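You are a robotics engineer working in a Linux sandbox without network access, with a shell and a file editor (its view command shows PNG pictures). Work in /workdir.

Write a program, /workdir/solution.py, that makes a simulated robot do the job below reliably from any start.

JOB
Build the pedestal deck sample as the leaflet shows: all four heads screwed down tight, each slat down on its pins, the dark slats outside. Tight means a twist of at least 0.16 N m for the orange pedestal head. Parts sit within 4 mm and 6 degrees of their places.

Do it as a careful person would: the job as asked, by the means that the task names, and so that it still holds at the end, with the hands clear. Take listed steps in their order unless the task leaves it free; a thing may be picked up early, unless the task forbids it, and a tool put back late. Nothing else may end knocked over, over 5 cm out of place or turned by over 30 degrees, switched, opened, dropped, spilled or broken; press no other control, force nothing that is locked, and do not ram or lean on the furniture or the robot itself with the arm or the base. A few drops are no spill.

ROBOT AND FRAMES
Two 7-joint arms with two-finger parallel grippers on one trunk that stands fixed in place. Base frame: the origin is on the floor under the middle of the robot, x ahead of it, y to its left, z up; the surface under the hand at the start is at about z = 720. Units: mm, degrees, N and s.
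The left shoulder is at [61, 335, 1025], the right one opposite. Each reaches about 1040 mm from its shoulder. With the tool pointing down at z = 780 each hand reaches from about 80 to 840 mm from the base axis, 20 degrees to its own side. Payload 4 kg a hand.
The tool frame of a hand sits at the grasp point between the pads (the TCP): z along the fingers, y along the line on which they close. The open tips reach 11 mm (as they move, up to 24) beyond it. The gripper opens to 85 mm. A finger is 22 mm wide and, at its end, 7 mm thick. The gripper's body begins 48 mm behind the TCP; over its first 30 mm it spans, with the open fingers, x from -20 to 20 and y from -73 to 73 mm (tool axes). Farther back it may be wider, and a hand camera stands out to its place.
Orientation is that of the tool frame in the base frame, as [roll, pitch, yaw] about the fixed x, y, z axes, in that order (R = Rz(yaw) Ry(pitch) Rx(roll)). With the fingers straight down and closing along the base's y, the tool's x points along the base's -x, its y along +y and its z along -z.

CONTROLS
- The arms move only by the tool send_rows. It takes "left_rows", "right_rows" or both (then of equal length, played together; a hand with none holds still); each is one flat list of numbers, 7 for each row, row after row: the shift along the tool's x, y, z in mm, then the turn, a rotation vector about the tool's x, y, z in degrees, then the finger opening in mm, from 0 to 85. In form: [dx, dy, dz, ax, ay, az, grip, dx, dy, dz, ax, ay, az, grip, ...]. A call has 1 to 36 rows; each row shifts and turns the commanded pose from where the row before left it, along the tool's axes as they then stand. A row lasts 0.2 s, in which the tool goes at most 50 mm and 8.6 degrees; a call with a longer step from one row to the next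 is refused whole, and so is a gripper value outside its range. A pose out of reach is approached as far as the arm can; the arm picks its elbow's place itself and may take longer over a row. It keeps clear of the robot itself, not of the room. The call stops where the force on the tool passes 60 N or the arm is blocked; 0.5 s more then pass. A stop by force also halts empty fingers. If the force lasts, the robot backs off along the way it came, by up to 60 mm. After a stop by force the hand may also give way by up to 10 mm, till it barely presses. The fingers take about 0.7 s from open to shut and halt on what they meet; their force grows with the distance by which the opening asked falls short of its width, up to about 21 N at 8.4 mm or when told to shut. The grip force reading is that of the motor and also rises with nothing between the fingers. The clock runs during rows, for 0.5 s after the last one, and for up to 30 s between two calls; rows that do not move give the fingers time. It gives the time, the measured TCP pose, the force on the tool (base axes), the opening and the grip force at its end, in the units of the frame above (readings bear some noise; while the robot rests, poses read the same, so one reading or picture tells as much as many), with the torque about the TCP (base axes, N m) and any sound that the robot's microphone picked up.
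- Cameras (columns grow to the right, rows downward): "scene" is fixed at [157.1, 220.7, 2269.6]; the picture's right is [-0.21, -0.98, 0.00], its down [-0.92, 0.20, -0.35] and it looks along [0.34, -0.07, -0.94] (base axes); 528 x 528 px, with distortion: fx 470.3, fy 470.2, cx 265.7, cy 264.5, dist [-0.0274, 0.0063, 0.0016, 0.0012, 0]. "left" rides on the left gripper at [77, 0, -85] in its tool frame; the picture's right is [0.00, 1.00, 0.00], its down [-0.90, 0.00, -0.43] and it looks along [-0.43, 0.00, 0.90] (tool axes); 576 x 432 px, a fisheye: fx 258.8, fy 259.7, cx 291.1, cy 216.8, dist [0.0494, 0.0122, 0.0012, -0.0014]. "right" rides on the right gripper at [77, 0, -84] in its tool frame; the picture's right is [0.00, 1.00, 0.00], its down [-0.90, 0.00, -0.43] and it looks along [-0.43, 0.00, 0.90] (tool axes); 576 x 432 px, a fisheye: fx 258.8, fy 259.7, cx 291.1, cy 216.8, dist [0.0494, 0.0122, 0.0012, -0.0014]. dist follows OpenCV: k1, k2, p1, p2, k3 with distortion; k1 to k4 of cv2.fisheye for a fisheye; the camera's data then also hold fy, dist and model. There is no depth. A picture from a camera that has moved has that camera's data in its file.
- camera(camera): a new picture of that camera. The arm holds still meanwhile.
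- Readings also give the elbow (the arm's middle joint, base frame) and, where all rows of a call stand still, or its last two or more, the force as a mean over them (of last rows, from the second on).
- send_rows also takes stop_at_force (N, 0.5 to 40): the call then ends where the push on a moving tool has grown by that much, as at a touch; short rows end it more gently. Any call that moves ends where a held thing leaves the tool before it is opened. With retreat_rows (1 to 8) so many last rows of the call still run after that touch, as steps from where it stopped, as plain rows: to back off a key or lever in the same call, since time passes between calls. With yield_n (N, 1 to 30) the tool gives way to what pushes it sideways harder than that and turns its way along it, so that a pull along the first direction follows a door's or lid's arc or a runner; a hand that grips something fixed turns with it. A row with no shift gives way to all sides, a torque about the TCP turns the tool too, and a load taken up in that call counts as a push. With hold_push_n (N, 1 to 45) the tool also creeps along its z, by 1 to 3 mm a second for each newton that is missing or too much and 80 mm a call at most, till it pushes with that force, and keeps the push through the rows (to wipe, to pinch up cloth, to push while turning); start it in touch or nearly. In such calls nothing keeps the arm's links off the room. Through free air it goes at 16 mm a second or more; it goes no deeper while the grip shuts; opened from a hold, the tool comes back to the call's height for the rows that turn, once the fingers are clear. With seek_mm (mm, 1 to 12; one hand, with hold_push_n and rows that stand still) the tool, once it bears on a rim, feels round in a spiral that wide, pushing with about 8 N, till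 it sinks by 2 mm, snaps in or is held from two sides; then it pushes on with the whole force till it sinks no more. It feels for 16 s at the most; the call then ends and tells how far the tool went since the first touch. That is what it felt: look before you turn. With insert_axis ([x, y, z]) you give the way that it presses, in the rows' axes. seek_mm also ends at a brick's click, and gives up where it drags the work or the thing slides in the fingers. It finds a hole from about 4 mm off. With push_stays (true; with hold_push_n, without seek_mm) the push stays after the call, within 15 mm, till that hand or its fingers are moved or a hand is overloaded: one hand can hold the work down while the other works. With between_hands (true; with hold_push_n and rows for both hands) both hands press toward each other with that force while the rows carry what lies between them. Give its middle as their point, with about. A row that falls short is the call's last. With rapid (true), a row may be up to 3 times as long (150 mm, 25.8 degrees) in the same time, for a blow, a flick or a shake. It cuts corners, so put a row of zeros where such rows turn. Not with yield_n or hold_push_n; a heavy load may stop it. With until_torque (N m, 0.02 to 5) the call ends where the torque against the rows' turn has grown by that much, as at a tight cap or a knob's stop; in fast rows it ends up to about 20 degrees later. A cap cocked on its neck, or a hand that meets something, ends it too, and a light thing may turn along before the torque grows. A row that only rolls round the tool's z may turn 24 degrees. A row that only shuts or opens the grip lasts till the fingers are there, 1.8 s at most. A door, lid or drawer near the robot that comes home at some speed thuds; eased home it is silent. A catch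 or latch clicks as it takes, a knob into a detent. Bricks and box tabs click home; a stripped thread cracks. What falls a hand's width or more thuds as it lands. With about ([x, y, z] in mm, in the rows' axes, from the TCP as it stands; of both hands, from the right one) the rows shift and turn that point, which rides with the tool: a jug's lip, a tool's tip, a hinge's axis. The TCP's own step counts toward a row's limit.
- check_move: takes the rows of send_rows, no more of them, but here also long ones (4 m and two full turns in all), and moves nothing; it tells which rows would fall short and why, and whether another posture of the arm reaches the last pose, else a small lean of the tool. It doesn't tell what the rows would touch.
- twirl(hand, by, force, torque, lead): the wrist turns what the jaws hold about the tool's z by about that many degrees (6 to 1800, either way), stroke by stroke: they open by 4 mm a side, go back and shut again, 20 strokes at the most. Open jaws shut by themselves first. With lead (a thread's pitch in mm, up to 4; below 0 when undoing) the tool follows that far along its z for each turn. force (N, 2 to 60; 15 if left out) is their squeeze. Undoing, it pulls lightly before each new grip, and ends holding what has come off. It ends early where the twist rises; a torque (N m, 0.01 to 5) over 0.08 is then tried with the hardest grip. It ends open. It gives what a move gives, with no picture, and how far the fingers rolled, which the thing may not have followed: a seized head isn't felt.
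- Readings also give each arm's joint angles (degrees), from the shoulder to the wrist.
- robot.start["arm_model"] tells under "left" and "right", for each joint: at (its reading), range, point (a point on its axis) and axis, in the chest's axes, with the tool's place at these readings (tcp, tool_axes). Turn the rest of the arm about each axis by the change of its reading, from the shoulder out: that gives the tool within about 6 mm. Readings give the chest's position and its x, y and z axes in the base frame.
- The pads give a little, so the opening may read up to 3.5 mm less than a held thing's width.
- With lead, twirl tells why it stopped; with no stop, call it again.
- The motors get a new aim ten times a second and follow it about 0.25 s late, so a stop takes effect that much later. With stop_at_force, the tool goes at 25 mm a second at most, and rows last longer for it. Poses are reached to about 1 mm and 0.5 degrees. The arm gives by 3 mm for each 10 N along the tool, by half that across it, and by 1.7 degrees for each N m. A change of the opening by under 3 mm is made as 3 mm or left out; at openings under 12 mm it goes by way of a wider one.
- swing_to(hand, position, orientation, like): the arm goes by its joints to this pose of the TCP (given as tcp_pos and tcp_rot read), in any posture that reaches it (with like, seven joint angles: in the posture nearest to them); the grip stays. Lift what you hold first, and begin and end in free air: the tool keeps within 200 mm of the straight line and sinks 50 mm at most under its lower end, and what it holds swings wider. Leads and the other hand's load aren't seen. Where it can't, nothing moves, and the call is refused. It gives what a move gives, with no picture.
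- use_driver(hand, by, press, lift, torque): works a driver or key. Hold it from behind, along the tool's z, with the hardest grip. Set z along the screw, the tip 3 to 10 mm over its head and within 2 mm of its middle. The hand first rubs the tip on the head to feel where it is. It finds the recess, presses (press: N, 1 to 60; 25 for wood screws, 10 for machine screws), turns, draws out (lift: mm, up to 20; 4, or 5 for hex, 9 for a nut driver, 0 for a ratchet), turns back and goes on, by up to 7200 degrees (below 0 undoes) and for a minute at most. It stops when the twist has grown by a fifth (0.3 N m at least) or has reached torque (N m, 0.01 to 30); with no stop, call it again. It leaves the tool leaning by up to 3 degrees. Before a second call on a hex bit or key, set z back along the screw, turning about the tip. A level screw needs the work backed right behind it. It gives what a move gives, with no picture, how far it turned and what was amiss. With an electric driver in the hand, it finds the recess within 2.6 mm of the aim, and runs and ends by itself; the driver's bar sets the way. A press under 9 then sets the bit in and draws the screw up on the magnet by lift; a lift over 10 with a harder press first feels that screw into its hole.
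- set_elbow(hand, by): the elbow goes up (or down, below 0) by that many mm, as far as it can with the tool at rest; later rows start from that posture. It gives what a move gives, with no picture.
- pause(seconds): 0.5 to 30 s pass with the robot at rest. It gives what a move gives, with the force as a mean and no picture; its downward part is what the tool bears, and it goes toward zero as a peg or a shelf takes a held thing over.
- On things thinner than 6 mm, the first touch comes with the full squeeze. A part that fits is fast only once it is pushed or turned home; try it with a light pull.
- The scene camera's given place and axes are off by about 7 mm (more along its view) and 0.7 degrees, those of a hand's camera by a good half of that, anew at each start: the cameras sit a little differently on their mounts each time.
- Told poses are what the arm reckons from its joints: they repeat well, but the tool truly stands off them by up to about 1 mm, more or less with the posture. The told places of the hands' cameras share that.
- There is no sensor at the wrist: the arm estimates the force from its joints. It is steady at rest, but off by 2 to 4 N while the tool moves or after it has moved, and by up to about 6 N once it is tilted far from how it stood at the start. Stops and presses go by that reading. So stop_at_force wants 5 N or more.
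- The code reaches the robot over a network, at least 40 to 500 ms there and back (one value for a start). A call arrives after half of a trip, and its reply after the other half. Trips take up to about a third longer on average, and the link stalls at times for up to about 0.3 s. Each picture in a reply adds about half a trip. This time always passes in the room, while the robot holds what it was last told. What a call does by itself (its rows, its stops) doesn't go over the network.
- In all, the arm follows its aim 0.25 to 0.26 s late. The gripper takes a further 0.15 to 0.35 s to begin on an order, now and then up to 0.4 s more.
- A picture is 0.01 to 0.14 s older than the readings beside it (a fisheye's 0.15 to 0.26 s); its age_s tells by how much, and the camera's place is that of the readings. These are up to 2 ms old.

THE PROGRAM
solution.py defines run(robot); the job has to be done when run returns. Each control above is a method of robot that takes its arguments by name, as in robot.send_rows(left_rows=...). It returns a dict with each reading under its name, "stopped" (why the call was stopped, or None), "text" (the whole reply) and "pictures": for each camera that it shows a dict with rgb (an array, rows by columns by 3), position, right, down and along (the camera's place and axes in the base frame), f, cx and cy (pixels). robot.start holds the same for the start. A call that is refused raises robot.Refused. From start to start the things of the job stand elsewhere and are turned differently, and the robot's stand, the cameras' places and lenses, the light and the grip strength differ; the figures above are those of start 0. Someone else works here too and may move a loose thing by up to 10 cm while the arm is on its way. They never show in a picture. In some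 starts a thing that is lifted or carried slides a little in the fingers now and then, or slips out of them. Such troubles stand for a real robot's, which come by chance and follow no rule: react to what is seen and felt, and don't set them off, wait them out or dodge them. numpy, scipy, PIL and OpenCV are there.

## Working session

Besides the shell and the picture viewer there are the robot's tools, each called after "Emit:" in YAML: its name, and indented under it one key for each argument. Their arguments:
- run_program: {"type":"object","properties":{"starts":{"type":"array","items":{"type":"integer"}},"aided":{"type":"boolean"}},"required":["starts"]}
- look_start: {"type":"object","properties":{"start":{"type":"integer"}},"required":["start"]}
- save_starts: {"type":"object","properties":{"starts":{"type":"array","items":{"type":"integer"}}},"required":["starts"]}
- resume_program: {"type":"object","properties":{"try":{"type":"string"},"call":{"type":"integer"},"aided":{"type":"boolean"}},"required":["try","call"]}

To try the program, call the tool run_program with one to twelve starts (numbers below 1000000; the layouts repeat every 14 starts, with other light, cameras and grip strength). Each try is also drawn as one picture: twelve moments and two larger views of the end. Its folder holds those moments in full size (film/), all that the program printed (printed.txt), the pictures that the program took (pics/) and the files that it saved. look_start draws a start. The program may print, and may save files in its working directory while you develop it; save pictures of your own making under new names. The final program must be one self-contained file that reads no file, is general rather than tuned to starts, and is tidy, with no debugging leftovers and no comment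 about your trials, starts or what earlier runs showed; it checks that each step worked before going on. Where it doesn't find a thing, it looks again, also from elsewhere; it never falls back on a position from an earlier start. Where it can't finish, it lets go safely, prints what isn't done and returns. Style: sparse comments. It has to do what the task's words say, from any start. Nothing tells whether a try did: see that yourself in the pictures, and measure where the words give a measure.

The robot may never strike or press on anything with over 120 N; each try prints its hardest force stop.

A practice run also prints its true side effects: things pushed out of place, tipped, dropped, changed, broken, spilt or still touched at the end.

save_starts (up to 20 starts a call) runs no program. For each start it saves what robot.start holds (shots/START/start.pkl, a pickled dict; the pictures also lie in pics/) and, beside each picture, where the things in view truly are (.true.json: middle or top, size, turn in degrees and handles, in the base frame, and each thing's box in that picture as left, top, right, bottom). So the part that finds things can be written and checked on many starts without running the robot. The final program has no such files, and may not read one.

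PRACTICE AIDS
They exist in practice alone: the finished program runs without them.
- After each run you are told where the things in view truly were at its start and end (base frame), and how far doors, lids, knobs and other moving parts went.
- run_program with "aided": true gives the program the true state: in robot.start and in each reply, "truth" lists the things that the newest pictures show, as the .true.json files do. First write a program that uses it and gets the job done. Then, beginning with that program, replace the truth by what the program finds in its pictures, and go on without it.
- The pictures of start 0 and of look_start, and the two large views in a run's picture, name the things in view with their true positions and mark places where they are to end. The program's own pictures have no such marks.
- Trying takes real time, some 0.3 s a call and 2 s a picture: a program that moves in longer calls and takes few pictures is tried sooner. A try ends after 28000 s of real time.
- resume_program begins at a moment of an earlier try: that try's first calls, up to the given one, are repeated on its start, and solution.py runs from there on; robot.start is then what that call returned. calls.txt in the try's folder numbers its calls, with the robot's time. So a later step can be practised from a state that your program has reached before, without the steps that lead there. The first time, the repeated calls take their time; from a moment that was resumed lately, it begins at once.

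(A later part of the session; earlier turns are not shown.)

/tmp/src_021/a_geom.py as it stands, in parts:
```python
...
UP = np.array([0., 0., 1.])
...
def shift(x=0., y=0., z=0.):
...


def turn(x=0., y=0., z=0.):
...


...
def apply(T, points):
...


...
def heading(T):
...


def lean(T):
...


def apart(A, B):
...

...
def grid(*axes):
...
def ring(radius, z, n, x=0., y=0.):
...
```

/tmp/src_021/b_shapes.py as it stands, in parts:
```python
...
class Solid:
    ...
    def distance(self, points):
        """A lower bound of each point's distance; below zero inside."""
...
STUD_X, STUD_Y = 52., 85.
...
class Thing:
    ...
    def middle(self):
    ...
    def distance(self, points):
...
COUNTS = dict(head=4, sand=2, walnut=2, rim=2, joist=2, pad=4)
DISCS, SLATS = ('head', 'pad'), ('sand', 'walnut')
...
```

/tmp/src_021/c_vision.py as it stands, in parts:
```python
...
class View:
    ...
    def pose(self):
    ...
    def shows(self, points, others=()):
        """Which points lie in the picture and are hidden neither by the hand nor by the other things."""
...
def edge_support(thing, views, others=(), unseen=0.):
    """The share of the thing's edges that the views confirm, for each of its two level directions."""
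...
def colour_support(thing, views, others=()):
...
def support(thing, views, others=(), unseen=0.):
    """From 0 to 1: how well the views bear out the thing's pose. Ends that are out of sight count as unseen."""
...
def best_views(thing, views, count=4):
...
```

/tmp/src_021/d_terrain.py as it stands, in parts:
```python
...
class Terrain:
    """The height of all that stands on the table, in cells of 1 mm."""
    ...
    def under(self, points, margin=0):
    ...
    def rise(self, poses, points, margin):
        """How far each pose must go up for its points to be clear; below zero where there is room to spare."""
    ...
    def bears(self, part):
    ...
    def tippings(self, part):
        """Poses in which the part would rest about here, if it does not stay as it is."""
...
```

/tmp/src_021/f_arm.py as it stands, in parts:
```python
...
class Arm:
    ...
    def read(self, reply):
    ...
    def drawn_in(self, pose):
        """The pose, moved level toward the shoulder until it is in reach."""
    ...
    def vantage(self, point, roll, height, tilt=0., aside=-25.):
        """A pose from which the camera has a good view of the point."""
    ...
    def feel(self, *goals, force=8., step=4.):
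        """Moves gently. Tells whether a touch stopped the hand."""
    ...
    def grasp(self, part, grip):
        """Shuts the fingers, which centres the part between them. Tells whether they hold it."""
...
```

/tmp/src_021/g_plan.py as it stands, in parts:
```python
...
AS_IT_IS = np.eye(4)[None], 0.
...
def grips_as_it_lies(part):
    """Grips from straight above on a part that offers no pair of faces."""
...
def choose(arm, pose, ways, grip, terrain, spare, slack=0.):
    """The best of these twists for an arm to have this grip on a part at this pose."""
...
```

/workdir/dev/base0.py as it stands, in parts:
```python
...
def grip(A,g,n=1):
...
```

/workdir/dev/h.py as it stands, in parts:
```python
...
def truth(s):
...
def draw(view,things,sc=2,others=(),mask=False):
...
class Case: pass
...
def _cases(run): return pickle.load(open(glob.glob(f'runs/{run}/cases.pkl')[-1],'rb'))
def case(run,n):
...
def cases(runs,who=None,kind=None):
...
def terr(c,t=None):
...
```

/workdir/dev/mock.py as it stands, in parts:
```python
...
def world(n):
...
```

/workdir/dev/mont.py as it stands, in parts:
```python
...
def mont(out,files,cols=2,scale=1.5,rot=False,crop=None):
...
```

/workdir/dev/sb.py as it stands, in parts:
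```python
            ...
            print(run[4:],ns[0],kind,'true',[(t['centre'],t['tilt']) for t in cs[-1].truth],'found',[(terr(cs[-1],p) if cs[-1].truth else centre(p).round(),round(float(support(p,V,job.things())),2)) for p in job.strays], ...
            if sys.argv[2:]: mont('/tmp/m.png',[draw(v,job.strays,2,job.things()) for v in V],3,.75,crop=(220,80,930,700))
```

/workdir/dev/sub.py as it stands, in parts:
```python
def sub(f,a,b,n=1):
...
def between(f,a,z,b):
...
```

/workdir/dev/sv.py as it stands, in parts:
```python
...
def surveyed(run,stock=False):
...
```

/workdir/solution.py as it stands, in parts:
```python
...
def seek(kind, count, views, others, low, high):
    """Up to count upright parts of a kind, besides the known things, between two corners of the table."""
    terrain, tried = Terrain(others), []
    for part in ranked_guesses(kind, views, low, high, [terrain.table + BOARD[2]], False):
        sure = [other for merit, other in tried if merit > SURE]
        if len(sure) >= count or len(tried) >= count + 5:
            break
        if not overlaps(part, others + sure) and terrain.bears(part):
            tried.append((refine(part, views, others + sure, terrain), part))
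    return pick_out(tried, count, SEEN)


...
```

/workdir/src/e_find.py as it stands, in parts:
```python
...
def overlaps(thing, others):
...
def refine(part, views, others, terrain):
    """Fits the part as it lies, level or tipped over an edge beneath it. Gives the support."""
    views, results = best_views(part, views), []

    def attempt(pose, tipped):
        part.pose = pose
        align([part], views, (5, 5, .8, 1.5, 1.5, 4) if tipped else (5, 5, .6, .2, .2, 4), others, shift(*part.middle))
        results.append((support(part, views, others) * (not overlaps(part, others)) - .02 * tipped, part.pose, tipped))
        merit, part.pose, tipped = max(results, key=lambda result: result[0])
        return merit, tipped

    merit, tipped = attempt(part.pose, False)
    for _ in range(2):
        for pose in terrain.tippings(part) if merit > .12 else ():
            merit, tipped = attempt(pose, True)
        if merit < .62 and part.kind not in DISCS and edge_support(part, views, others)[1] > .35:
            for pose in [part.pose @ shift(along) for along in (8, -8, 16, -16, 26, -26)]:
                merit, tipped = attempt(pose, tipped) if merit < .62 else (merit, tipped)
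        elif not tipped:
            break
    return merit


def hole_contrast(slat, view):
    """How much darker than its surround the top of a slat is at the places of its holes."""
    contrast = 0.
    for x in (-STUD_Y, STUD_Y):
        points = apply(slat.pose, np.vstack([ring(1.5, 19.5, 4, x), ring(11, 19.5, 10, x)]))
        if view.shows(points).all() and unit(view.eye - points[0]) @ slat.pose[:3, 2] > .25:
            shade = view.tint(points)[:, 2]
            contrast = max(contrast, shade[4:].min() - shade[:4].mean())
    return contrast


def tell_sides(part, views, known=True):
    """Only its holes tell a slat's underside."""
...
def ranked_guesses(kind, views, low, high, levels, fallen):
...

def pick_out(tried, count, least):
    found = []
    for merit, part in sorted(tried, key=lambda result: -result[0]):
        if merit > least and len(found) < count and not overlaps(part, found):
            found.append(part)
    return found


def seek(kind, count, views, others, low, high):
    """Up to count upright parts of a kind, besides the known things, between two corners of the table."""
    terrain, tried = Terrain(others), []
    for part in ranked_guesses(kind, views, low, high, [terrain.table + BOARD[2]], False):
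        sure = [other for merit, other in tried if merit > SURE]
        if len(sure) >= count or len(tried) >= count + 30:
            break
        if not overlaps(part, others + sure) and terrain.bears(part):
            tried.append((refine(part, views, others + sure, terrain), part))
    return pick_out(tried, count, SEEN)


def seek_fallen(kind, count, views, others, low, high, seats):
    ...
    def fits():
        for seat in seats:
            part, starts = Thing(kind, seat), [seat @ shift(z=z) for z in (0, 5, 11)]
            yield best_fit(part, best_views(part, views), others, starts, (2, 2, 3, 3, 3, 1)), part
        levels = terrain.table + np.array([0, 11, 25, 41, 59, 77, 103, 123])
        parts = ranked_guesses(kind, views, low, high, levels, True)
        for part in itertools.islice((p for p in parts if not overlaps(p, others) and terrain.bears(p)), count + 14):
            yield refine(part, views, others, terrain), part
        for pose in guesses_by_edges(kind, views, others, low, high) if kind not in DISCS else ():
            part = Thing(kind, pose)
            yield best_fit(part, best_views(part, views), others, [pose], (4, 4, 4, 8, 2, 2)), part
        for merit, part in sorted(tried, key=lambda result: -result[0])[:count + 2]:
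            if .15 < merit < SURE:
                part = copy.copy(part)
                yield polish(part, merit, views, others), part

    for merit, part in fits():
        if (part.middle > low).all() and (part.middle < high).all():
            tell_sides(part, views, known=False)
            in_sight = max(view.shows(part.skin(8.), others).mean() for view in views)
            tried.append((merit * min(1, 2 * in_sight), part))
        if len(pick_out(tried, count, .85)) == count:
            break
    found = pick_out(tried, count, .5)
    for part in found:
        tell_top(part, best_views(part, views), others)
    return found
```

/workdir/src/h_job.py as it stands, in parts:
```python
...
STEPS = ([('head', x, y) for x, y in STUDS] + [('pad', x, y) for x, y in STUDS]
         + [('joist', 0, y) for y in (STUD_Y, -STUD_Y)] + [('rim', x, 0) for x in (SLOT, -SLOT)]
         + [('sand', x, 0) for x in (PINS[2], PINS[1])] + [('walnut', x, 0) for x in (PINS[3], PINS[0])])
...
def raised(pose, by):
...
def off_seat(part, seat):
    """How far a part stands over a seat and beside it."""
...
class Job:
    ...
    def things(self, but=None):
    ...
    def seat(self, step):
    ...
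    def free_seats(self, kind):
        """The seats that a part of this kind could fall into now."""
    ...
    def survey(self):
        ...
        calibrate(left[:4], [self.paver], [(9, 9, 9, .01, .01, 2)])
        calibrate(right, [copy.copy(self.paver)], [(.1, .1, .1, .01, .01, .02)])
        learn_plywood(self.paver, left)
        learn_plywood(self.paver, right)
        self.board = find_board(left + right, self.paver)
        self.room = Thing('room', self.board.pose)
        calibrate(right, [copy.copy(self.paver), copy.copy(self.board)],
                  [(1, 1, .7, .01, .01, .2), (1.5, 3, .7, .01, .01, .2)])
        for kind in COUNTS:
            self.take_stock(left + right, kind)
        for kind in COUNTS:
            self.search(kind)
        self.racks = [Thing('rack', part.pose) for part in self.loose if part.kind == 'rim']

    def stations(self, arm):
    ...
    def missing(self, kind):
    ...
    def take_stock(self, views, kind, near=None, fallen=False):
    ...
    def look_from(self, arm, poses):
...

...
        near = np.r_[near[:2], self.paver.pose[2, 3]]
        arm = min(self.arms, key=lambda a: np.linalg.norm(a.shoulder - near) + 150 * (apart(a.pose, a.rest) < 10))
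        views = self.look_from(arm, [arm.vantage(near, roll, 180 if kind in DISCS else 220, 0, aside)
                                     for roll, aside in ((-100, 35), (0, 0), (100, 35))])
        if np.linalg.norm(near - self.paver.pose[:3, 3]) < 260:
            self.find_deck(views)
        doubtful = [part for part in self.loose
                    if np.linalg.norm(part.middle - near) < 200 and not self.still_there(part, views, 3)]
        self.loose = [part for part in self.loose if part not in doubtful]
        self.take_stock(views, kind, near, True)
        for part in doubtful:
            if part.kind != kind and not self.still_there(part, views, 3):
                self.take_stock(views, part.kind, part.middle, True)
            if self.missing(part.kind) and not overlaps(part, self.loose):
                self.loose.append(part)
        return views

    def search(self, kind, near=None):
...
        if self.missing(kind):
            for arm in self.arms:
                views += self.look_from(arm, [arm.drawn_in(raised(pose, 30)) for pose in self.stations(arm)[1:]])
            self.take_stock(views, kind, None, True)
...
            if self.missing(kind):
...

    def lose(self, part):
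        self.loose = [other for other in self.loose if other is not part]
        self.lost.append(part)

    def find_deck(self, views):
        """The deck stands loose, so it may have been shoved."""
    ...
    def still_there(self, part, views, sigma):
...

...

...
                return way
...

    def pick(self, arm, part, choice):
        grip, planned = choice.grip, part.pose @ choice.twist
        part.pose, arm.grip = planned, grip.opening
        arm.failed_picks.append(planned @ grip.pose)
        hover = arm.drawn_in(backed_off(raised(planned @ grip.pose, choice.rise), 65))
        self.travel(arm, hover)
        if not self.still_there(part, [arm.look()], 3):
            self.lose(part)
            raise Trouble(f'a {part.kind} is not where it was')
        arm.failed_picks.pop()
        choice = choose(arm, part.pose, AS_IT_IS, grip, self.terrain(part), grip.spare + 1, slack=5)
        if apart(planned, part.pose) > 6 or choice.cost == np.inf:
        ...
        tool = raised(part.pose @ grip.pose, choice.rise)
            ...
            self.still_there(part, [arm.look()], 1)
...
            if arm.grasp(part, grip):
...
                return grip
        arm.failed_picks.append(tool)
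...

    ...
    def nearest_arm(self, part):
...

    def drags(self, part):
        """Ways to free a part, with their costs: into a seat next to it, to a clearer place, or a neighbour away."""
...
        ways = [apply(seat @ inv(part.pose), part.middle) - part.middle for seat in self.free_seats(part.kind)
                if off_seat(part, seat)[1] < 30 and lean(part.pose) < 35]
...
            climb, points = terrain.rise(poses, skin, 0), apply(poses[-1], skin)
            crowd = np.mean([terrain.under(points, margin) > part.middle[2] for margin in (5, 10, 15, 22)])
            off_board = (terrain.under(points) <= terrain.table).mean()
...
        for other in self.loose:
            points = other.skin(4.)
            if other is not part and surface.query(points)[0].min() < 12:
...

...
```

```bash
cd /workdir; export OMP_NUM_THREADS=1 OPENBLAS_NUM_THREADS=1; rm -rf /tmp/src_021; cp -r src /tmp/src_021; (nohup python3 dev/rp.py 021_start80 021_start82 021_start71 021_start83 > /tmp/rp.log 2>&1 &); cat dev/sub.py; cat > /tmp/e.py <<'EOF'
exec(open('dev/sub.py').read())
sub('e',"len(tried) >= count + 5:","len(tried) >= count + 30:")
sub('h','''        for kind in COUNTS:
            self.take_stock(left + right, kind)
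''','''        for kind in COUNTS:
            self.take_stock(left + right, kind)
        for kind in COUNTS:
            self.search(kind)
''')
between('h','    def search(self, kind, near=None):','    def lose(self, part):','''    def search_near(self, kind, near):
        near = np.r_[near[:2], self.paver.pose[2, 3]]
        arm = min(self.arms, key=lambda a: np.linalg.norm(a.shoulder - near) + 150 * (apart(a.pose, a.rest) < 10))
        views = self.look_from(arm, [arm.vantage(near, roll, 180 if kind in DISCS else 220, 0, aside)
                                     for roll, aside in ((-100, 35), (0, 0), (100, 35))])
        if np.linalg.norm(near - self.paver.pose[:3, 3]) < 260:
            self.find_deck(views)
        doubtful = [part for part in self.loose
                    if np.linalg.norm(part.middle - near) < 200 and not self.still_there(part, views, 3)]
        self.loose = [part for part in self.loose if part not in doubtful]
        self.take_stock(views, kind, near, True)
        for part in doubtful:
            if part.kind != kind and not self.still_there(part, views, 3):
                self.take_stock(views, part.kind, part.middle, True)
            if self.missing(part.kind) and not overlaps(part, self.loose):
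                self.loose.append(part)
        return views

    def search(self, kind, near=None):
        """Looks for missing parts round where one was last, then over the whole table, then bit by bit."""
        views = [] if near is None else self.search_near(kind, near)
        if self.missing(kind):
            for arm in self.arms:
                views += self.look_from(arm, [arm.drawn_in(raised(pose, 30)) for pose in self.stations(arm)[1:]])
            self.take_stock(views, kind, None, True)
        for point in apply(self.board.pose, grid([70], (-200, 200, -450, 450), [0])):
            if self.missing(kind):
                self.search_near(kind, point)

''')
sub('h','''    def pick(self, arm, part, choice):
''','''    def way_out(self, part):
        """The shortest level move after which a part can be lifted without catching under the deck."""
        def clearance(things, moves):
            points = (part.skin(4.) + moves[:, None]).reshape(-1, 3)
            return min((thing.distance(points).min() for thing in things), default=np.inf)

        bars = [thing for thing in self.placed.values() if thing.kind not in DISCS]
        for way in np.vstack([ring(0, 0, 1)] + [ring(length, 4, 18) for length in (10, 20, 35, 55, 80, 110)]):
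            if (clearance(bars, way + np.outer(range(25, 110, 12), UP)) > 3 and
                    (not way.any() or clearance([self.paver, *self.placed.values()], np.linspace(4 * UP, way, 6)) > -2)):
                return way
        return np.zeros(3)

    def pick(self, arm, part, choice):
''')
sub('h','''            if arm.grasp(part, grip):
                arm.feel(arm.drawn_in(raised(arm.pose, 16)), force=15, step=5)
''','''            aside = self.way_out(part)
            if arm.grasp(part, grip):
                moves = [4 * UP, aside] * bool(aside.any()) + [aside + 16 * UP]
                arm.feel(*(arm.drawn_in(shift(*move) @ arm.pose) for move in moves), force=15, step=5)
''')
between('h','    def drags(self, part):','        for other in self.loose:\n            points = other.skin(4.)','''    def drags(self, part):
        """Ways to free a part, with their costs: into a seat next to it, to a clearer place, or a neighbour away."""
        arm, terrain, skin = self.nearest_arm(part), self.terrain(part), part.solid.skin(4.)
        leaning, surface, holds = np.abs(part.pose[2, :3]).max() < .92, cKDTree(part.skin(4.)), grips_as_it_lies(part)
        ways = [apply(seat @ inv(part.pose), part.middle) - part.middle for seat in self.free_seats(part.kind)
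                if off_seat(part, seat)[1] < 30 and lean(part.pose) < 35]
        around = np.vstack([ring(length, 0, 24) for length in (12, 20, 32, 55, 85)[:3 if part.kind in DISCS else 5]])
        for way in ways or apply(turn(z=heading(part.pose) + 7.5), around):
            poses = np.array([shift(*way[:2] * share) @ part.pose for share in np.linspace(0, 1, 9)])
            climb, points = terrain.rise(poses, skin, 0), apply(poses[-1], skin)
            crowd = np.mean([terrain.under(points, margin) > part.middle[2] for margin in (5, 10, 15, 22)])
            off_board = (terrain.under(points) <= terrain.table).mean()
            far = max(np.linalg.norm((part.middle + way - arm.shoulder)[:2]) - 710, 0) / 200
            free = any(choose(arm, poses[-1], AS_IT_IS, grip, terrain, grip.spare).cost < np.inf for grip in holds)
            cost = crowd + off_board + far + np.linalg.norm(way) / 1000 - .4 * (free and off_board < .4)
            yield cost + leaning + (climb.max() > max(climb[0], 0) + 3), part, way * [1, 1, 0]
''')
EOF
python3 /tmp/e.py; diff -r /tmp/src_021 src | grep -c '^[<>]'; awk 'length>120{print FILENAME":"FNR}' src/[a-h]*.py
```

```text
def sub(f,a,b,n=1):
    import glob
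    f=glob.glob('/workdir/src/'+f+'_*')[0] if len(f)==1 else f
    s=open(f).read(); assert a in s,(f,a); open(f,'w').write(s.replace(a,b) if n==0 else s.replace(a,b,n))
def between(f,a,z,b):
    import glob
    f=glob.glob('/workdir/src/'+f+'_*')[0] if len(f)==1 else f
    s=open(f).read(); i=s.index(a); j=s.index(z,i+1) if z else len(s); open(f,'w').write(s[:i]+b+s[j:])
77
src/h_job.py:226
```

```bash
cd /workdir; export OMP_NUM_THREADS=1 OPENBLAS_NUM_THREADS=1; cat > /tmp/e.py <<'EOF'
exec(open('dev/sub.py').read())
between('h','        bars = [thing for thing in self.placed','        return np.zeros(3)','''        deck = [self.paver, *self.placed.values()]
        bars, lift = [thing for thing in deck[1:] if thing.kind not in DISCS], np.outer(range(25, 110, 12), UP)
        for way in np.vstack([ring(0, 0, 1)] + [ring(length, 4, 18) for length in (10, 20, 35, 55, 80, 110)]):
            if clearance(bars, way + lift) > 3 and (not way.any() or clearance(deck, np.linspace(4 * UP, way, 6)) > -2):
                return way
''')
EOF
python3 /tmp/e.py; awk 'length>120{print FILENAME":"FNR}' src/[a-h]*.py
cat > dev/svb.py <<'EOF'
exec(open('dev/sv.py').read())
Job.search=lambda *a:None
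for p in sorted(sum((glob.glob('runs/'+g) for g in sys.argv[1:]),[])):
    run=p[5:]; t=time.process_time()
    try: job,V,tr=surveyed(run,True)
    except (Trouble,End) as e: print(run,'no replay',e); continue
    c=Case(); c.truth=tr; e=[terr(c,p) for p in job.loose] if tr else [np.zeros(6)]
    print(run,'missing',[k for k in COUNTS if job.missing(k)],'max err',np.abs(e)[:,:4].max(0),'least support',[(p.kind,round(float(s),2)) for s,p in sorted(((support(p,best_views(p,V),job.things()),p) for p in job.loose),key=lambda x:x[0])[:2]],'%.0fs'%(time.process_time()-t),flush=True)
EOF
python3 dev/svb.py '021_*' '017_*'
```

```text
017_start0 missing [] max err [0.5 1.  1.3 0.1] least support [('rim', 0.82), ('sand', 0.84)] 8s
017_start12 missing [] max err [1.2 2.3 1.8 0.2] least support [('rim', 0.63), ('joist', 0.73)] 16s
017_start13 missing [] max err [1.1 0.5 2.2 0.5] least support [('pad', 0.72), ('sand', 0.73)] 8s
017_start43 missing [] max err [0.9 1.1 1.2 0.4] least support [('joist', 0.62), ('joist', 0.66)] 16s
017_start45 missing [] max err [1.  1.6 1.  0.4] least support [('rim', 0.68), ('sand', 0.73)] 9s
017_start46 missing [] max err [1.4 1.4 1.1 0.4] least support [('rim', 0.74), ('joist', 0.75)] 7s
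017_start48 missing [] max err [1.5 1.4 1.  0.3] least support [('rim', 0.76), ('sand', 0.79)] 7s
017_start63 missing [] max err [0.7 1.6 1.1 0.1] least support [('rim', 0.66), ('joist', 0.79)] 9s
017_start64 missing [] max err [0.8 0.9 1.6 0.1] least support [('rim', 0.76), ('head', 0.8)] 7s
017_start65 missing [] max err [1.1 1.4 1.4 0.3] least support [('rim', 0.63), ('joist', 0.74)] 9s
017_start66 missing [] max err [0.8 1.3 1.  0.3] least support [('pad', 0.71), ('head', 0.78)] 7s
017_start67 missing [] max err [0.9 1.1 1.8 0.1] least support [('rim', 0.73), ('sand', 0.77)] 7s
021_start70 missing [] max err [0.5 1.1 1.5 0.1] least support [('rim', 0.77), ('sand', 0.8)] 8s
021_start71 missing [] max err [0.5 1.  1.6 0.5] least support [('rim', 0.72), ('sand', 0.8)] 8s
021_start72 missing [] max err [1.2 1.1 0.8 0.1] least support [('rim', 0.74), ('pad', 0.83)] 8s
021_start73 missing [] max err [2.1 0.8 1.3 0.6] least support [('sand', 0.65), ('rim', 0.69)] 12s
021_start74 missing [] max err [0.7 1.1 1.2 0.3] least support [('rim', 0.67), ('pad', 0.75)] 11s
021_start75 missing [] max err [0.5 0.9 0.8 0.2] least support [('rim', 0.74), ('joist', 0.82)] 7s
021_start76 missing [] max err [1.2 1.1 1.1 0.1] least support [('rim', 0.72), ('joist', 0.8)] 11s
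021_start77 missing [] max err [0.6 1.1 1.3 0.1] least support [('rim', 0.71), ('sand', 0.8)] 10s
021_start79 missing [] max err [0.6 1.4 1.1 0.2] least support [('rim', 0.66), ('joist', 0.81)] 12s
021_start80 missing [] max err [1.8 0.8 1.2 0.2] least support [('pad', 0.77), ('sand', 0.82)] 7s
021_start82 missing [] max err [ 71.6 814.4   9.8   8.4] least support [('joist', 0.0), ('rim', 0.62)] 19s
021_start83 missing [] max err [0.8 0.7 1.2 0.4] least support [('rim', 0.67), ('pad', 0.74)] 11s
```

```bash
cd /workdir; export OMP_NUM_THREADS=1 OPENBLAS_NUM_THREADS=1; cat > /tmp/t.py <<'EOF'
exec(open('dev/sv.py').read())
Job.search=lambda *a:None
_r=refine; keep=[]
def refine(part,views,others,terrain):
    p0=part.pose; m=_r(part,views,others,terrain)
    if part.kind=='joist': print(p0[:3,3],round(heading(p0)),'->',part.pose[:3,3],round(heading(part.pose),1),round(lean(part.pose),1),round(m,2),edge_support(part,best_views(part,views),others),'sight',round(max(v.shows(part.skin(8.),others).mean() for v in views),2)); keep.append((m,part))
    return m
job,V,tr=surveyed('021_start82',True)
print([t for t in tr if t['name'][:3]=='alu'])
p=min(keep,key=lambda k:np.linalg.norm(k[1].middle-(833,-12,745)))[1]
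mont('/tmp/m.png',[draw(v,[p],2,job.things()) for v in best_views(p,V)],2,.62)
EOF
python3 /tmp/t.py
```

```text
[672.9  -68.58 731.42] 0 -> [672.8  -69.84 731.19] 0.1 0.1 0.82 [0.82 0.9 ] sight 1.0
[835.4  591.42 731.42] 90 -> [835.89 579.83 726.52] 89.7 23.0 0.26 [0.28 0.51] sight 0.98
[835.4  473.92 731.42] 90 -> [837.08 446.66 730.47] 89.9 0.2 0.25 [0.25 0.42] sight 1.0
[835.4  426.42 731.42] 90 -> [837.04 449.21 730.9 ] 90.0 0.2 0.24 [0.24 0.43] sight 1.0
[835.4  531.42 731.42] 90 -> [835.19 531.35 727.07] 90.0 23.9 0.23 [0.25 0.45] sight 1.0
[817.9  -11.08 731.42] 177 -> [819.93 -12.12 730.46] 179.8 0.6 0.28 [0.28 0.34] sight 1.0
[927.9  488.92 731.42] 171 -> [930.57 487.98 731.21] 171.7 0.1 0.25 [0.3  0.25] sight 0.99
[557.9  798.92 731.42] 0 -> [555.97 805.26 731.47] 0.2 0.0 0.13 [0.13 0.16] sight 1.0
[930.4  508.92 731.42] 6 -> [933.3  504.34 726.4 ] 3.5 3.9 0.22 [0.33 0.24] sight 1.0
[927.9  533.92 731.42] 168 -> [927.94 532.57 731.34] 167.9 0.0 0.21 [0.25 0.21] sight 0.98
[1025.4   411.42  731.42] 90 -> [1028.35  406.49  731.28] 90.7 0.0 0.19 [0.23 0.19] sight 0.92
[930.4  373.92 731.42] 171 -> [932.12 374.7  731.53] 171.9 0.0 0.13 [0.3  0.13] sight 0.9
[955.4  388.92 731.42] 33 -> [954.6  388.83 731.39] 32.1 0.0 0.17 [0.17 0.21] sight 0.99
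[902.9  366.42 731.42] 141 -> [898.81 354.28 748.05] 140.2 90.1 0.23 [0.29 0.25] sight 0.91
[1025.4   486.42  731.42] 90 -> [1025.83  486.02  731.32] 91.5 0.0 0.23 [0.23 0.24] sight 1.0
[695.4   78.92 731.42] 105 -> [697.03  82.51 731.01] 104.6 0.1 0.12 [0.12 0.12] sight 0.71
[925.4  448.92 731.42] 87 -> [927.66 449.96 721.09] 88.8 2.1 0.21 [0.25 0.23] sight 1.0
[967.9  506.42 731.42] 45 -> [968.26 504.35 731.59] 43.7 0.0 0.26 [0.34 0.26] sight 1.0
[780.4   86.42 731.42] 90 -> [783.26  89.11 731.63] 88.3 0.0 0.11 [0.11 0.22] sight 0.71
[465.4  706.42 731.42] 90 -> [478.5  708.34 731.21] 89.2 0.0 0.02 [0.02 0.22] sight 0.82
[927.9  606.42 731.42] 171 -> [924.76 607.91 731.25] 171.0 0.1 0.29 [0.39 0.29] sight 0.96
[497.9  706.42 731.42] 90 -> [500.12 703.93 731.33] 89.0 0.0 0.03 [0.03 0.26] sight 0.9
[1010.4   576.42  731.42] 105 -> [1011.79  573.32  731.47] 107.2 0.0 0.37 [0.37 0.39] sight 0.97
[712.9   11.42 731.42] 108 -> [708.82  14.92 731.3 ] 108.0 0.1 0.12 [0.12 0.19] sight 0.7
[ 702.9  -428.58  731.42] 177 -> [ 700.94 -428.3   731.22] 179.6 0.0 0.11 [0.11 0.26] sight 1.0
[782.9   21.42 731.42] 90 -> [782.49  25.14 743.37] 90.8 10.9 0.14 [0.16 0.22] sight 0.86
[917.9  643.92 731.42] 156 -> [918.66 646.33 731.38] 154.8 0.1 0.33 [0.36 0.33] sight 0.92
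[600.4   18.92 731.42] 96 -> [601.12  20.89 731.61] 95.4 0.0 0.1 [0.1  0.12] sight 0.72
[667.9   26.42 731.42] 150 -> [669.98  26.3  731.5 ] 147.8 0.0 0.13 [0.16 0.16] sight 0.85
[465.4  413.92 731.42] 90 -> [476.63 417.26 731.24] 90.0 0.0 0.1 [0.1  0.24] sight 0.96
[745.4  296.42 731.42] 0 -> [744.21 294.25 731.35] -0.2 0.0 0.13 [0.13 0.19] sight 0.52
[932.9  798.92 731.42] 0 -> [904.83 802.43 720.21] 6.4 0.6 0.64 [0. 0.] sight 0.01
[{'name': 'aluminum joist', 'centre': [833.0, -12.0, 749.0], 'size': [30.0, 254.0, 38.0], 'yaw': -92.0, 'tilt': 5, 'foot_top_z': [720.0, 779.0]}, {'name': 'aluminum joist', 'centre': [673.0, -70.0, 750.0], 'size': [30.0, 254.0, 38.0], 'yaw': -90.0, 'tilt': 0, 'foot_top_z': [731.0, 769.0]}]
```

View /tmp/m.png

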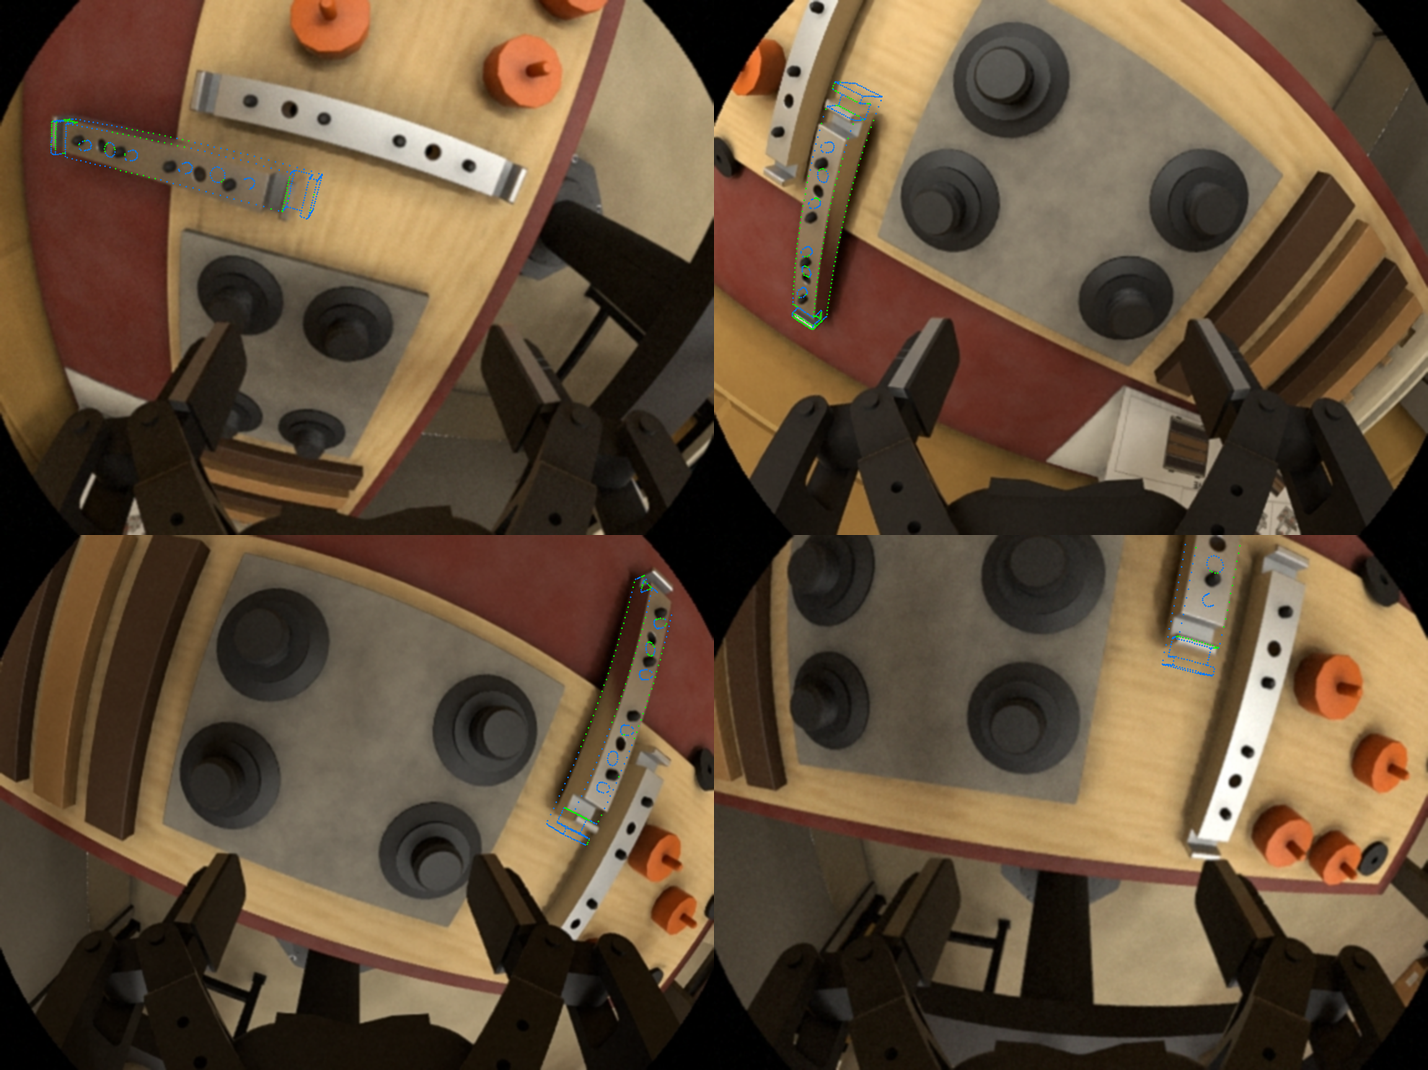

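```bash
cd /workdir; export OMP_NUM_THREADS=1 OPENBLAS_NUM_THREADS=1; cat > /tmp/e.py <<'EOF'
exec(open('dev/sub.py').read())
sub('e',"len(tried) >= count + 30:","len(tried) >= count + 8:")
between('e','    merit, tipped = attempt(part.pose, False)','def hole_contrast','''    merit = attempt(part.pose, False)
    level = part.pose
    for along in (0, 9, -9, 18, -18, 28, -28)[:1 if part.kind in DISCS else 7]:
        if along and (merit > .62 or edge_support(part, views, others)[1] < .22):
            break
        start = Thing(part.kind, level @ shift(along))
        for pose in [start.pose] * bool(along) + terrain.tippings(start) * bool(along or merit > .12):
            merit = attempt(pose, pose is not start.pose)
    for pose in terrain.tippings(part) if part.pose is not level else ():
        merit = attempt(pose, True)
    return merit


''')
sub('e','''        results.append((support(part, views, others) * (not overlaps(part, others)) - .02 * tipped, part.pose, tipped))
        merit, part.pose, tipped = max(results, key=lambda result: result[0])
        return merit, tipped
''','''        results.append((support(part, views, others) * (not overlaps(part, others)) - .02 * tipped, part.pose))
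        merit, part.pose = max(results, key=lambda result: result[0])
        return merit
''')
sub('e','''def pick_out(tried''','''def plausible(part, views, others, low, high):
    """From 0 to 1. A part must be well in sight, between the corners and outside what stands round the board."""
    room = Thing('room', next(other.pose for other in others if other.kind == 'board'))
    inside = (part.middle > low).all() and (part.middle < high).all() and room.distance(part.middle[None])[0] > -5
    return inside and min(1, 2 * max(view.shows(part.skin(8.), others).mean() for view in views))


def pick_out(tried''')
sub('e','''        if not overlaps(part, others + sure) and terrain.bears(part):
            tried.append((refine(part, views, others + sure, terrain), part))
''','''        if not overlaps(part, others + sure) and terrain.bears(part) and plausible(part, views, others, low, high):
            merit = refine(part, views, others + sure, terrain)
            tried.append((merit * plausible(part, views, others, low, high), part))
''')
sub('e','''        parts = ranked_guesses(kind, views, low, high, levels, True)
        for part in itertools.islice((p for p in parts if not overlaps(p, others) and terrain.bears(p)), count + 14):
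''','''        parts = (part for part in ranked_guesses(kind, views, low, high, levels, True)
                 if not overlaps(part, others) and terrain.bears(part) and plausible(part, views, others, low, high))
        for part in itertools.islice(parts, count + 14):
''')
sub('e','''        if (part.middle > low).all() and (part.middle < high).all():
            tell_sides(part, views, known=False)
            in_sight = max(view.shows(part.skin(8.), others).mean() for view in views)
            tried.append((merit * min(1, 2 * in_sight), part))
''','''        tell_sides(part, views, known=False)
        tried.append((merit * plausible(part, views, others, low, high), part))
''')
EOF
python3 /tmp/e.py; awk 'length>120{print FILENAME":"FNR}' src/[a-h]*.py
python3 - <<'EOF'
exec(open('dev/h.py').read())
room=Thing('room',shift(668,182,720))
for s in range(14):
    room.pose=shift(668+50*(s==1),182,720)
    print(s,[(t.kind,t.pose[:2,3].round().tolist(),round(heading(t.pose)),t.tilt,round(float(room.distance(t.middle[None])[0]))) for t in truth(s) if t.tilt>1 or room.distance(t.middle[None])[0]<60])
EOF
cat /tmp/rp.log
```

```text
0 [('pad', [546.0, -389.0], 103, 28, 69), ('head', [840.0, -226.0], -180, 17, 203)]
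1 [('pad', [770.0, -396.0], 159, 20, 62), ('head', [549.0, 8.0], -51, 20, 341), ('head', [552.0, 100.0], 175, 23, 338)]
2 []
3 []
4 [('pad', [827.0, -232.0], -24, 24, 216), ('head', [842.0, -153.0], -80, 16, 201)]
5 [('head', [841.0, -250.0], 14, 17, 202)]
6 [('pad', [686.0, -396.0], 16, 20, 62), ('pad', [825.0, -153.0], 117, 26, 218)]
7 []
8 []
9 [('pad', [645.0, -391.0], -168, 26, 67)]
10 [('pad', [825.0, -227.0], -112, 27, 218)]
11 [('pad', [681.0, -395.0], -119, 21, 63)]
12 [('pad', [830.0, -187.0], -165, 22, 213), ('joist', [833.0, -12.0], -2, 5, 210)]
13 [('pad', [757.0, -391.0], -111, 25, 67), ('pad', [829.0, -270.0], 16, 23, 188), ('head', [553.0, -406.0], -66, 16, 52)]
```

```bash
cd /workdir; cat /tmp/rp.log; export OMP_NUM_THREADS=1 OPENBLAS_NUM_THREADS=1; sed -n '/^def refine/,/^def hole_contrast/p' src/e_find.py; cat > /tmp/t.py <<'EOF'
exec(open('dev/sv.py').read())
Job.search=lambda *a:None
for run in ('021_start82','017_start12','016_start54','015_start40'):
    try: job,V,tr=surveyed(run,True)
    except Exception as e: print(run,e); continue
    js=[p for p in job.loose if p.kind=='joist']; print(run,[(p.middle.round(1),round(lean(p.pose),1)) for p in js])
    others=[t for t in job.things() if not(t.kind=='joist' and t.middle[0]>800)]; ter=Terrain(others); out=[]
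    for dx in (-30,-22,-15,-8,0,8,15,22,30):
        p=Thing('joist',shift(833+dx,-11,731.3)@turn(z=177)); m=refine(p,V,others,ter); out.append((dx,round(float(m),2),round(p.middle[0]-833)))
    print(out,flush=True)
EOF
python3 /tmp/t.py
```

```text
def refine(part, views, others, terrain):
    """Fits the part as it lies, level or tipped over an edge beneath it. Gives the support."""
    views, results = best_views(part, views), []

    def attempt(pose, tipped):
        part.pose = pose
        align([part], views, (5, 5, .8, 1.5, 1.5, 4) if tipped else (5, 5, .6, .2, .2, 4), others, shift(*part.middle))
        results.append((support(part, views, others) * (not overlaps(part, others)) - .02 * tipped, part.pose))
        merit, part.pose = max(results, key=lambda result: result[0])
        return merit

    merit = attempt(part.pose, False)
    level = part.pose
    for along in (0, 9, -9, 18, -18, 28, -28)[:1 if part.kind in DISCS else 7]:
        if along and (merit > .62 or edge_support(part, views, others)[1] < .22):
            break
        start = Thing(part.kind, level @ shift(along))
        for pose in [start.pose] * bool(along) + terrain.tippings(start) * bool(along or merit > .12):
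            merit = attempt(pose, pose is not start.pose)
    for pose in terrain.tippings(part) if part.pose is not level else ():
        merit = attempt(pose, True)
    return merit


def hole_contrast(slat, view):
021_start82 [(array([672.8, -69.8, 744.1]), np.float64(0.1)), (array([832. , -11.8, 743.8]), np.float64(4.4))]
[(-30, 0.8, -1), (-22, 0.8, -1), (-15, 0.8, -1), (-8, 0.8, -1), (0, 0.8, -1), (8, 0.79, -1), (15, 0.8, -1), (22, 0.82, -1), (30, 0.82, -1)]
017_start12 [(array([673.1, -70.5, 743.9]), np.float64(0.0)), (array([831.3, -13.3, 744.7]), np.float64(4.5))]
[(-30, 0.71, -2), (-22, 0.71, -2), (-15, 0.71, -2), (-8, 0.71, -2), (0, 0.71, -2), (8, 0.72, -2), (15, 0.71, -2), (22, 0.72, -2), (30, 0.73, -2)]
016_start54 [(array([673.5, -71.1, 743.3]), np.float64(0.1)), (array([833. , -12.3, 743.1]), np.float64(4.7))]
[(-30, 0.78, 0), (-22, 0.78, 0), (-15, 0.78, 0), (-8, 0.78, 0), (0, 0.78, 0), (8, 0.78, 0), (15, 0.78, 0), (22, 0.78, 0), (30, 0.77, 0)]
015_start40 [(array([672. , -70. , 742.8]), np.float64(0.1)), (array([831.9, -11.9, 743.7]), np.float64(4.9))]
[(-30, 0.64, -1), (-22, 0.64, -1), (-15, 0.64, -1), (-8, 0.64, -1), (0, 0.64, -1), (8, 0.64, -1), (15, 0.63, -1), (22, 0.63, -1), (30, 0.64, -1)]
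```

```bash
cd /workdir; export OMP_NUM_THREADS=1 OPENBLAS_NUM_THREADS=1; timeout 570 python3 dev/svb.py '021_*' '017_*' '016_*' | sed 's/least support//; s/missing//; s/max err//' | tr -d "'"; cat /tmp/rp.log
```

```text
016_start52  []  [0.5 1.2 1.2 0.2]  [(rim, 0.69), (pad, 0.72)] 10s
016_start53  []  [0.8 1.1 1.4 0.4]  [(rim, 0.78), (sand, 0.85)] 7s
016_start54  []  [1.2 2.  1.6 0.3]  [(rim, 0.67), (rim, 0.69)] 8s
016_start55  []  [1.1 1.4 1.1 0.3]  [(pad, 0.65), (rim, 0.69)] 8s
016_start56  []  [0.5 0.3 0.9 0.1]  [(rim, 0.74), (sand, 0.82)] 8s
016_start57  []  [0.9 0.7 1.6 0.5]  [(rim, 0.67), (joist, 0.75)] 8s
016_start58  []  [0.7 1.  1.4 0.1]  [(sand, 0.77), (rim, 0.81)] 8s
016_start59  []  [2.7 1.4 2.5 0.5]  [(sand, 0.47), (rim, 0.72)] 9s
016_start60  []  [0.9 1.1 1.2 0.5]  [(rim, 0.63), (sand, 0.66)] 11s
016_start61  []  [1.4 1.5 1.2 0.1]  [(rim, 0.74), (sand, 0.77)] 7s
016_start62  []  [1.5 1.7 1.5 0.3]  [(walnut, 0.7), (sand, 0.7)] 11s
016_start63  []  [0.8 1.2 1.2 0.2]  [(rim, 0.67), (joist, 0.76)] 7s
017_start0  []  [0.5 1.  1.3 0.1]  [(rim, 0.82), (sand, 0.84)] 7s
017_start12  []  [1.2 2.3 1.8 0.2]  [(rim, 0.63), (joist, 0.73)] 13s
017_start13  []  [1.1 0.5 2.2 0.5]  [(pad, 0.72), (sand, 0.73)] 8s
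017_start43  []  [0.9 1.1 1.2 0.6]  [(joist, 0.62), (joist, 0.71)] 15s
017_start45  []  [1.  1.6 1.  0.4]  [(rim, 0.68), (sand, 0.73)] 7s
017_start46  []  [1.4 1.4 1.1 0.4]  [(rim, 0.74), (joist, 0.75)] 7s
017_start48  []  [1.5 1.4 1.  0.3]  [(rim, 0.76), (sand, 0.79)] 7s
017_start63  []  [0.7 1.6 1.1 0.1]  [(rim, 0.66), (joist, 0.79)] 7s
017_start64  []  [0.8 0.9 1.6 0.1]  [(rim, 0.76), (head, 0.8)] 7s
017_start65  []  [1.1 1.4 1.4 0.3]  [(rim, 0.63), (joist, 0.74)] 8s
017_start66  []  [0.8 1.3 1.  0.3]  [(pad, 0.71), (head, 0.78)] 7s
017_start67  []  [0.9 1.1 1.8 0.1]  [(rim, 0.73), (sand, 0.77)] 7s
021_start70  []  [0.5 1.1 1.5 0.1]  [(rim, 0.77), (sand, 0.8)] 7s
021_start71  []  [0.5 1.  1.6 0.5]  [(rim, 0.72), (sand, 0.8)] 7s
021_start72  []  [1.2 1.1 0.8 0.1]  [(rim, 0.74), (pad, 0.83)] 7s
021_start73  []  [2.1 0.8 1.3 0.6]  [(sand, 0.65), (rim, 0.69)] 8s
021_start74  []  [0.7 1.1 1.2 0.3]  [(rim, 0.67), (pad, 0.75)] 7s
021_start75  []  [0.5 0.9 0.8 0.2]  [(rim, 0.74), (joist, 0.82)] 7s
021_start76  []  [1.2 1.1 1.1 0.1]  [(rim, 0.72), (joist, 0.8)] 7s
021_start77  []  [0.6 1.1 1.3 0.1]  [(rim, 0.71), (sand, 0.8)] 7s
021_start79  []  [0.6 1.4 1.1 0.2]  [(rim, 0.66), (joist, 0.81)] 9s
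021_start80  []  [1.8 0.8 1.2 0.2]  [(pad, 0.77), (sand, 0.82)] 7s
021_start82  []  [1.1 0.6 1.  0.2]  [(rim, 0.67), (pad, 0.74)] 14s
021_start83  []  [0.8 0.7 1.2 0.4]  [(rim, 0.67), (pad, 0.74)] 8s
```

```bash
cd /workdir; export OMP_NUM_THREADS=1 OPENBLAS_NUM_THREADS=1; ls runs/021*/cases.pkl; pgrep -f rp.py; cat > /tmp/t.py <<'EOF'
exec(open('dev/sv.py').read())
Job.search=lambda *a:None
job,V,tr=surveyed('016_start59',True); c=Case(); c.truth=tr
for p in job.loose:
    if p.kind in SLATS: B=best_views(p,V); print(p.kind,p.middle,terr(c,p),edge_support(p,B,job.things()),colour_support(p,B,job.things()))
p=min((p for p in job.loose if p.kind=='sand'),key=lambda p:support(p,best_views(p,V),job.things()))
mont('/tmp/m.png',[draw(v,[q for q in job.loose if q.kind in SLATS],2,job.things()) for v in best_views(p,V)][:2],2,.62)
EOF
python3 /tmp/t.py
```

```text
runs/021_start73/cases.pkl
runs/021_start80/cases.pkl
runs/021_start82/cases.pkl
8007
sand [672.76 618.54 738.81] [-0.2  0.5 -2.2 -0.4  0.   0. ] [0.94 0.75] 0.97533303
sand [672.7  459.   738.52] [-0.3  1.  -2.5 -0.4  0.2  0. ] [0.47 0.87] 0.9665087
walnut [675.69 378.29 739.27] [ 2.7  0.3 -1.7 -0.4  0.1  0. ] [0.81 0.93] 0.89139
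walnut [672.75 538.8  738.88] [-0.2  0.8 -2.1 -0.4  0.   0. ] [0.98 0.74] 0.92208165
```

View /tmp/m.png

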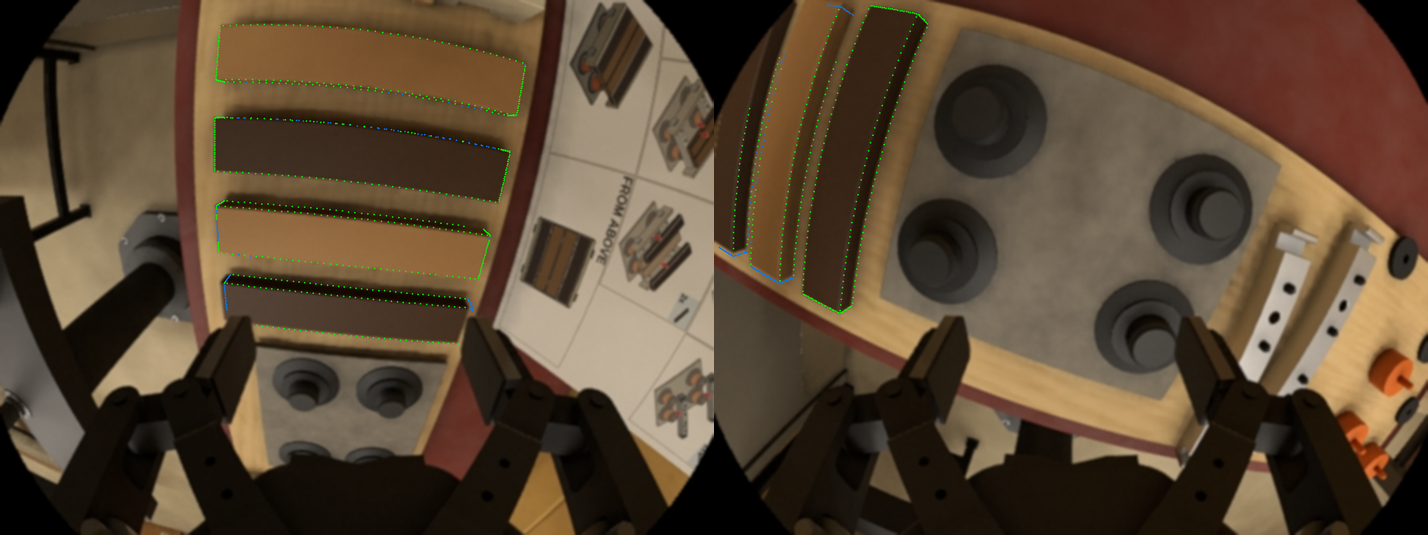

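```bash
cd /workdir; export OMP_NUM_THREADS=1 OPENBLAS_NUM_THREADS=1; cat > dev/jc.py <<'EOF'
# a mock job in the state of a recorded case
_n=__name__; __name__='x'; exec(open('dev/mock.py').read()); __name__=_n
def job_at(run,n):
    c=case(run,n); r,job=world(int(run.split('start')[1])); job.board,job.paver=c.others[:2]; job.room=Thing('room',job.board.pose); job.loose=c.others[2:]; job.placed={}
    for st in STEPS:
        if st[0] in('head','pad','joist') or ('joist',0,-STUD_Y) in job.placed:
            for o in list(job.loose):
                if o.kind==st[0] and apart(o.pose,job.seat(st)@shift(z=-12*(o.kind=='head')))<5: job.placed[st]=o; job.loose.remove(o)
    if c.part: job.loose.append(c.part); job.strays=[c.part]
    return c,job
EOF
cat > /tmp/t.py <<'EOF'
exec(open('dev/jc.py').read())
c,job=job_at('021_start73',500); t=time.time(); print(job.way_out(c.part),time.time()-t)
k=0
for run in sorted(p.split('/')[1] for p in glob.glob('runs/01[67]*/cases.pkl')+glob.glob('runs/021*/cases.pkl')):
    ns=[n for n,d in _cases(run).items() if d['who']=='pick' and d['part'][0] not in DISCS and abs(d['part'][1][1,3]-183)<280]
    for n in ns[::2]:
        c,job=job_at(run,n); t=time.time(); w=job.way_out(c.part); k+=1
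        if w.any() or time.time()-t>.5: print(run,n,c.part.kind,c.part.middle.round(),round(heading(c.part.pose)),round(lean(c.part.pose)),w,'%.1fs'%(time.time()-t))
    _cases.cache_clear()
print(k)
n=min(n for n in _cases('021_start80') if n>570)
for pos in ((633,178),(643,183),(660,190),(690,183)):
    c,job=job_at('021_start80',n); job.loose=[p for p in job.loose if p.kind!='rim']
    p=Thing('rim',shift(*pos,749)@turn(z=180)@turn(x=90)@shift(z=-23.4)); job.loose.append(p); job.strays=[p]; t=time.time()
    o=sorted(job.drags(p),key=lambda o:o[0]); print(pos,[(round(a,2),w.round().tolist()) for a,_,w in o[:4]],'%.1fs'%(time.time()-t))
EOF
timeout 550 python3 /tmp/t.py
```

```text
[6.43 7.66 4.  ] 0.13187646865844727
021_start73 498 rim [689. 381. 758.] -37 88 [6.43 7.66 4.  ] 0.0s
93
(633, 178) [(np.float64(-0.39), [-12.0, 3.0, 0.0]), (np.float64(-0.39), [-12.0, 0.0, 0.0]), (np.float64(-0.38), [-19.0, 5.0, 0.0]), (np.float64(-0.38), [-20.0, 0.0, 0.0])] 1.4s
(643, 183) [(np.float64(-0.38), [-19.0, -5.0, 0.0]), (np.float64(-0.37), [-31.0, -8.0, 0.0]), (np.float64(-0.34), [-55.0, 0.0, 0.0]), (np.float64(-0.33), [-53.0, -14.0, 0.0])] 1.0s
(660, 190) [(np.float64(-0.31), [-85.0, 0.0, 0.0]), (np.float64(-0.31), [-82.0, -22.0, 0.0]), (np.float64(-0.3), [-48.0, -27.0, 0.0]), (np.float64(0.02), [-12.0, -3.0, 0.0])] 1.0s
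(690, 183) [(np.float64(-0.27), [-82.0, -22.0, 0.0]), (np.float64(0.06), [-55.0, 0.0, 0.0]), (np.float64(0.06), [-32.0, 0.0, 0.0]), (np.float64(0.06), [-31.0, -8.0, 0.0])] 0.9s
```

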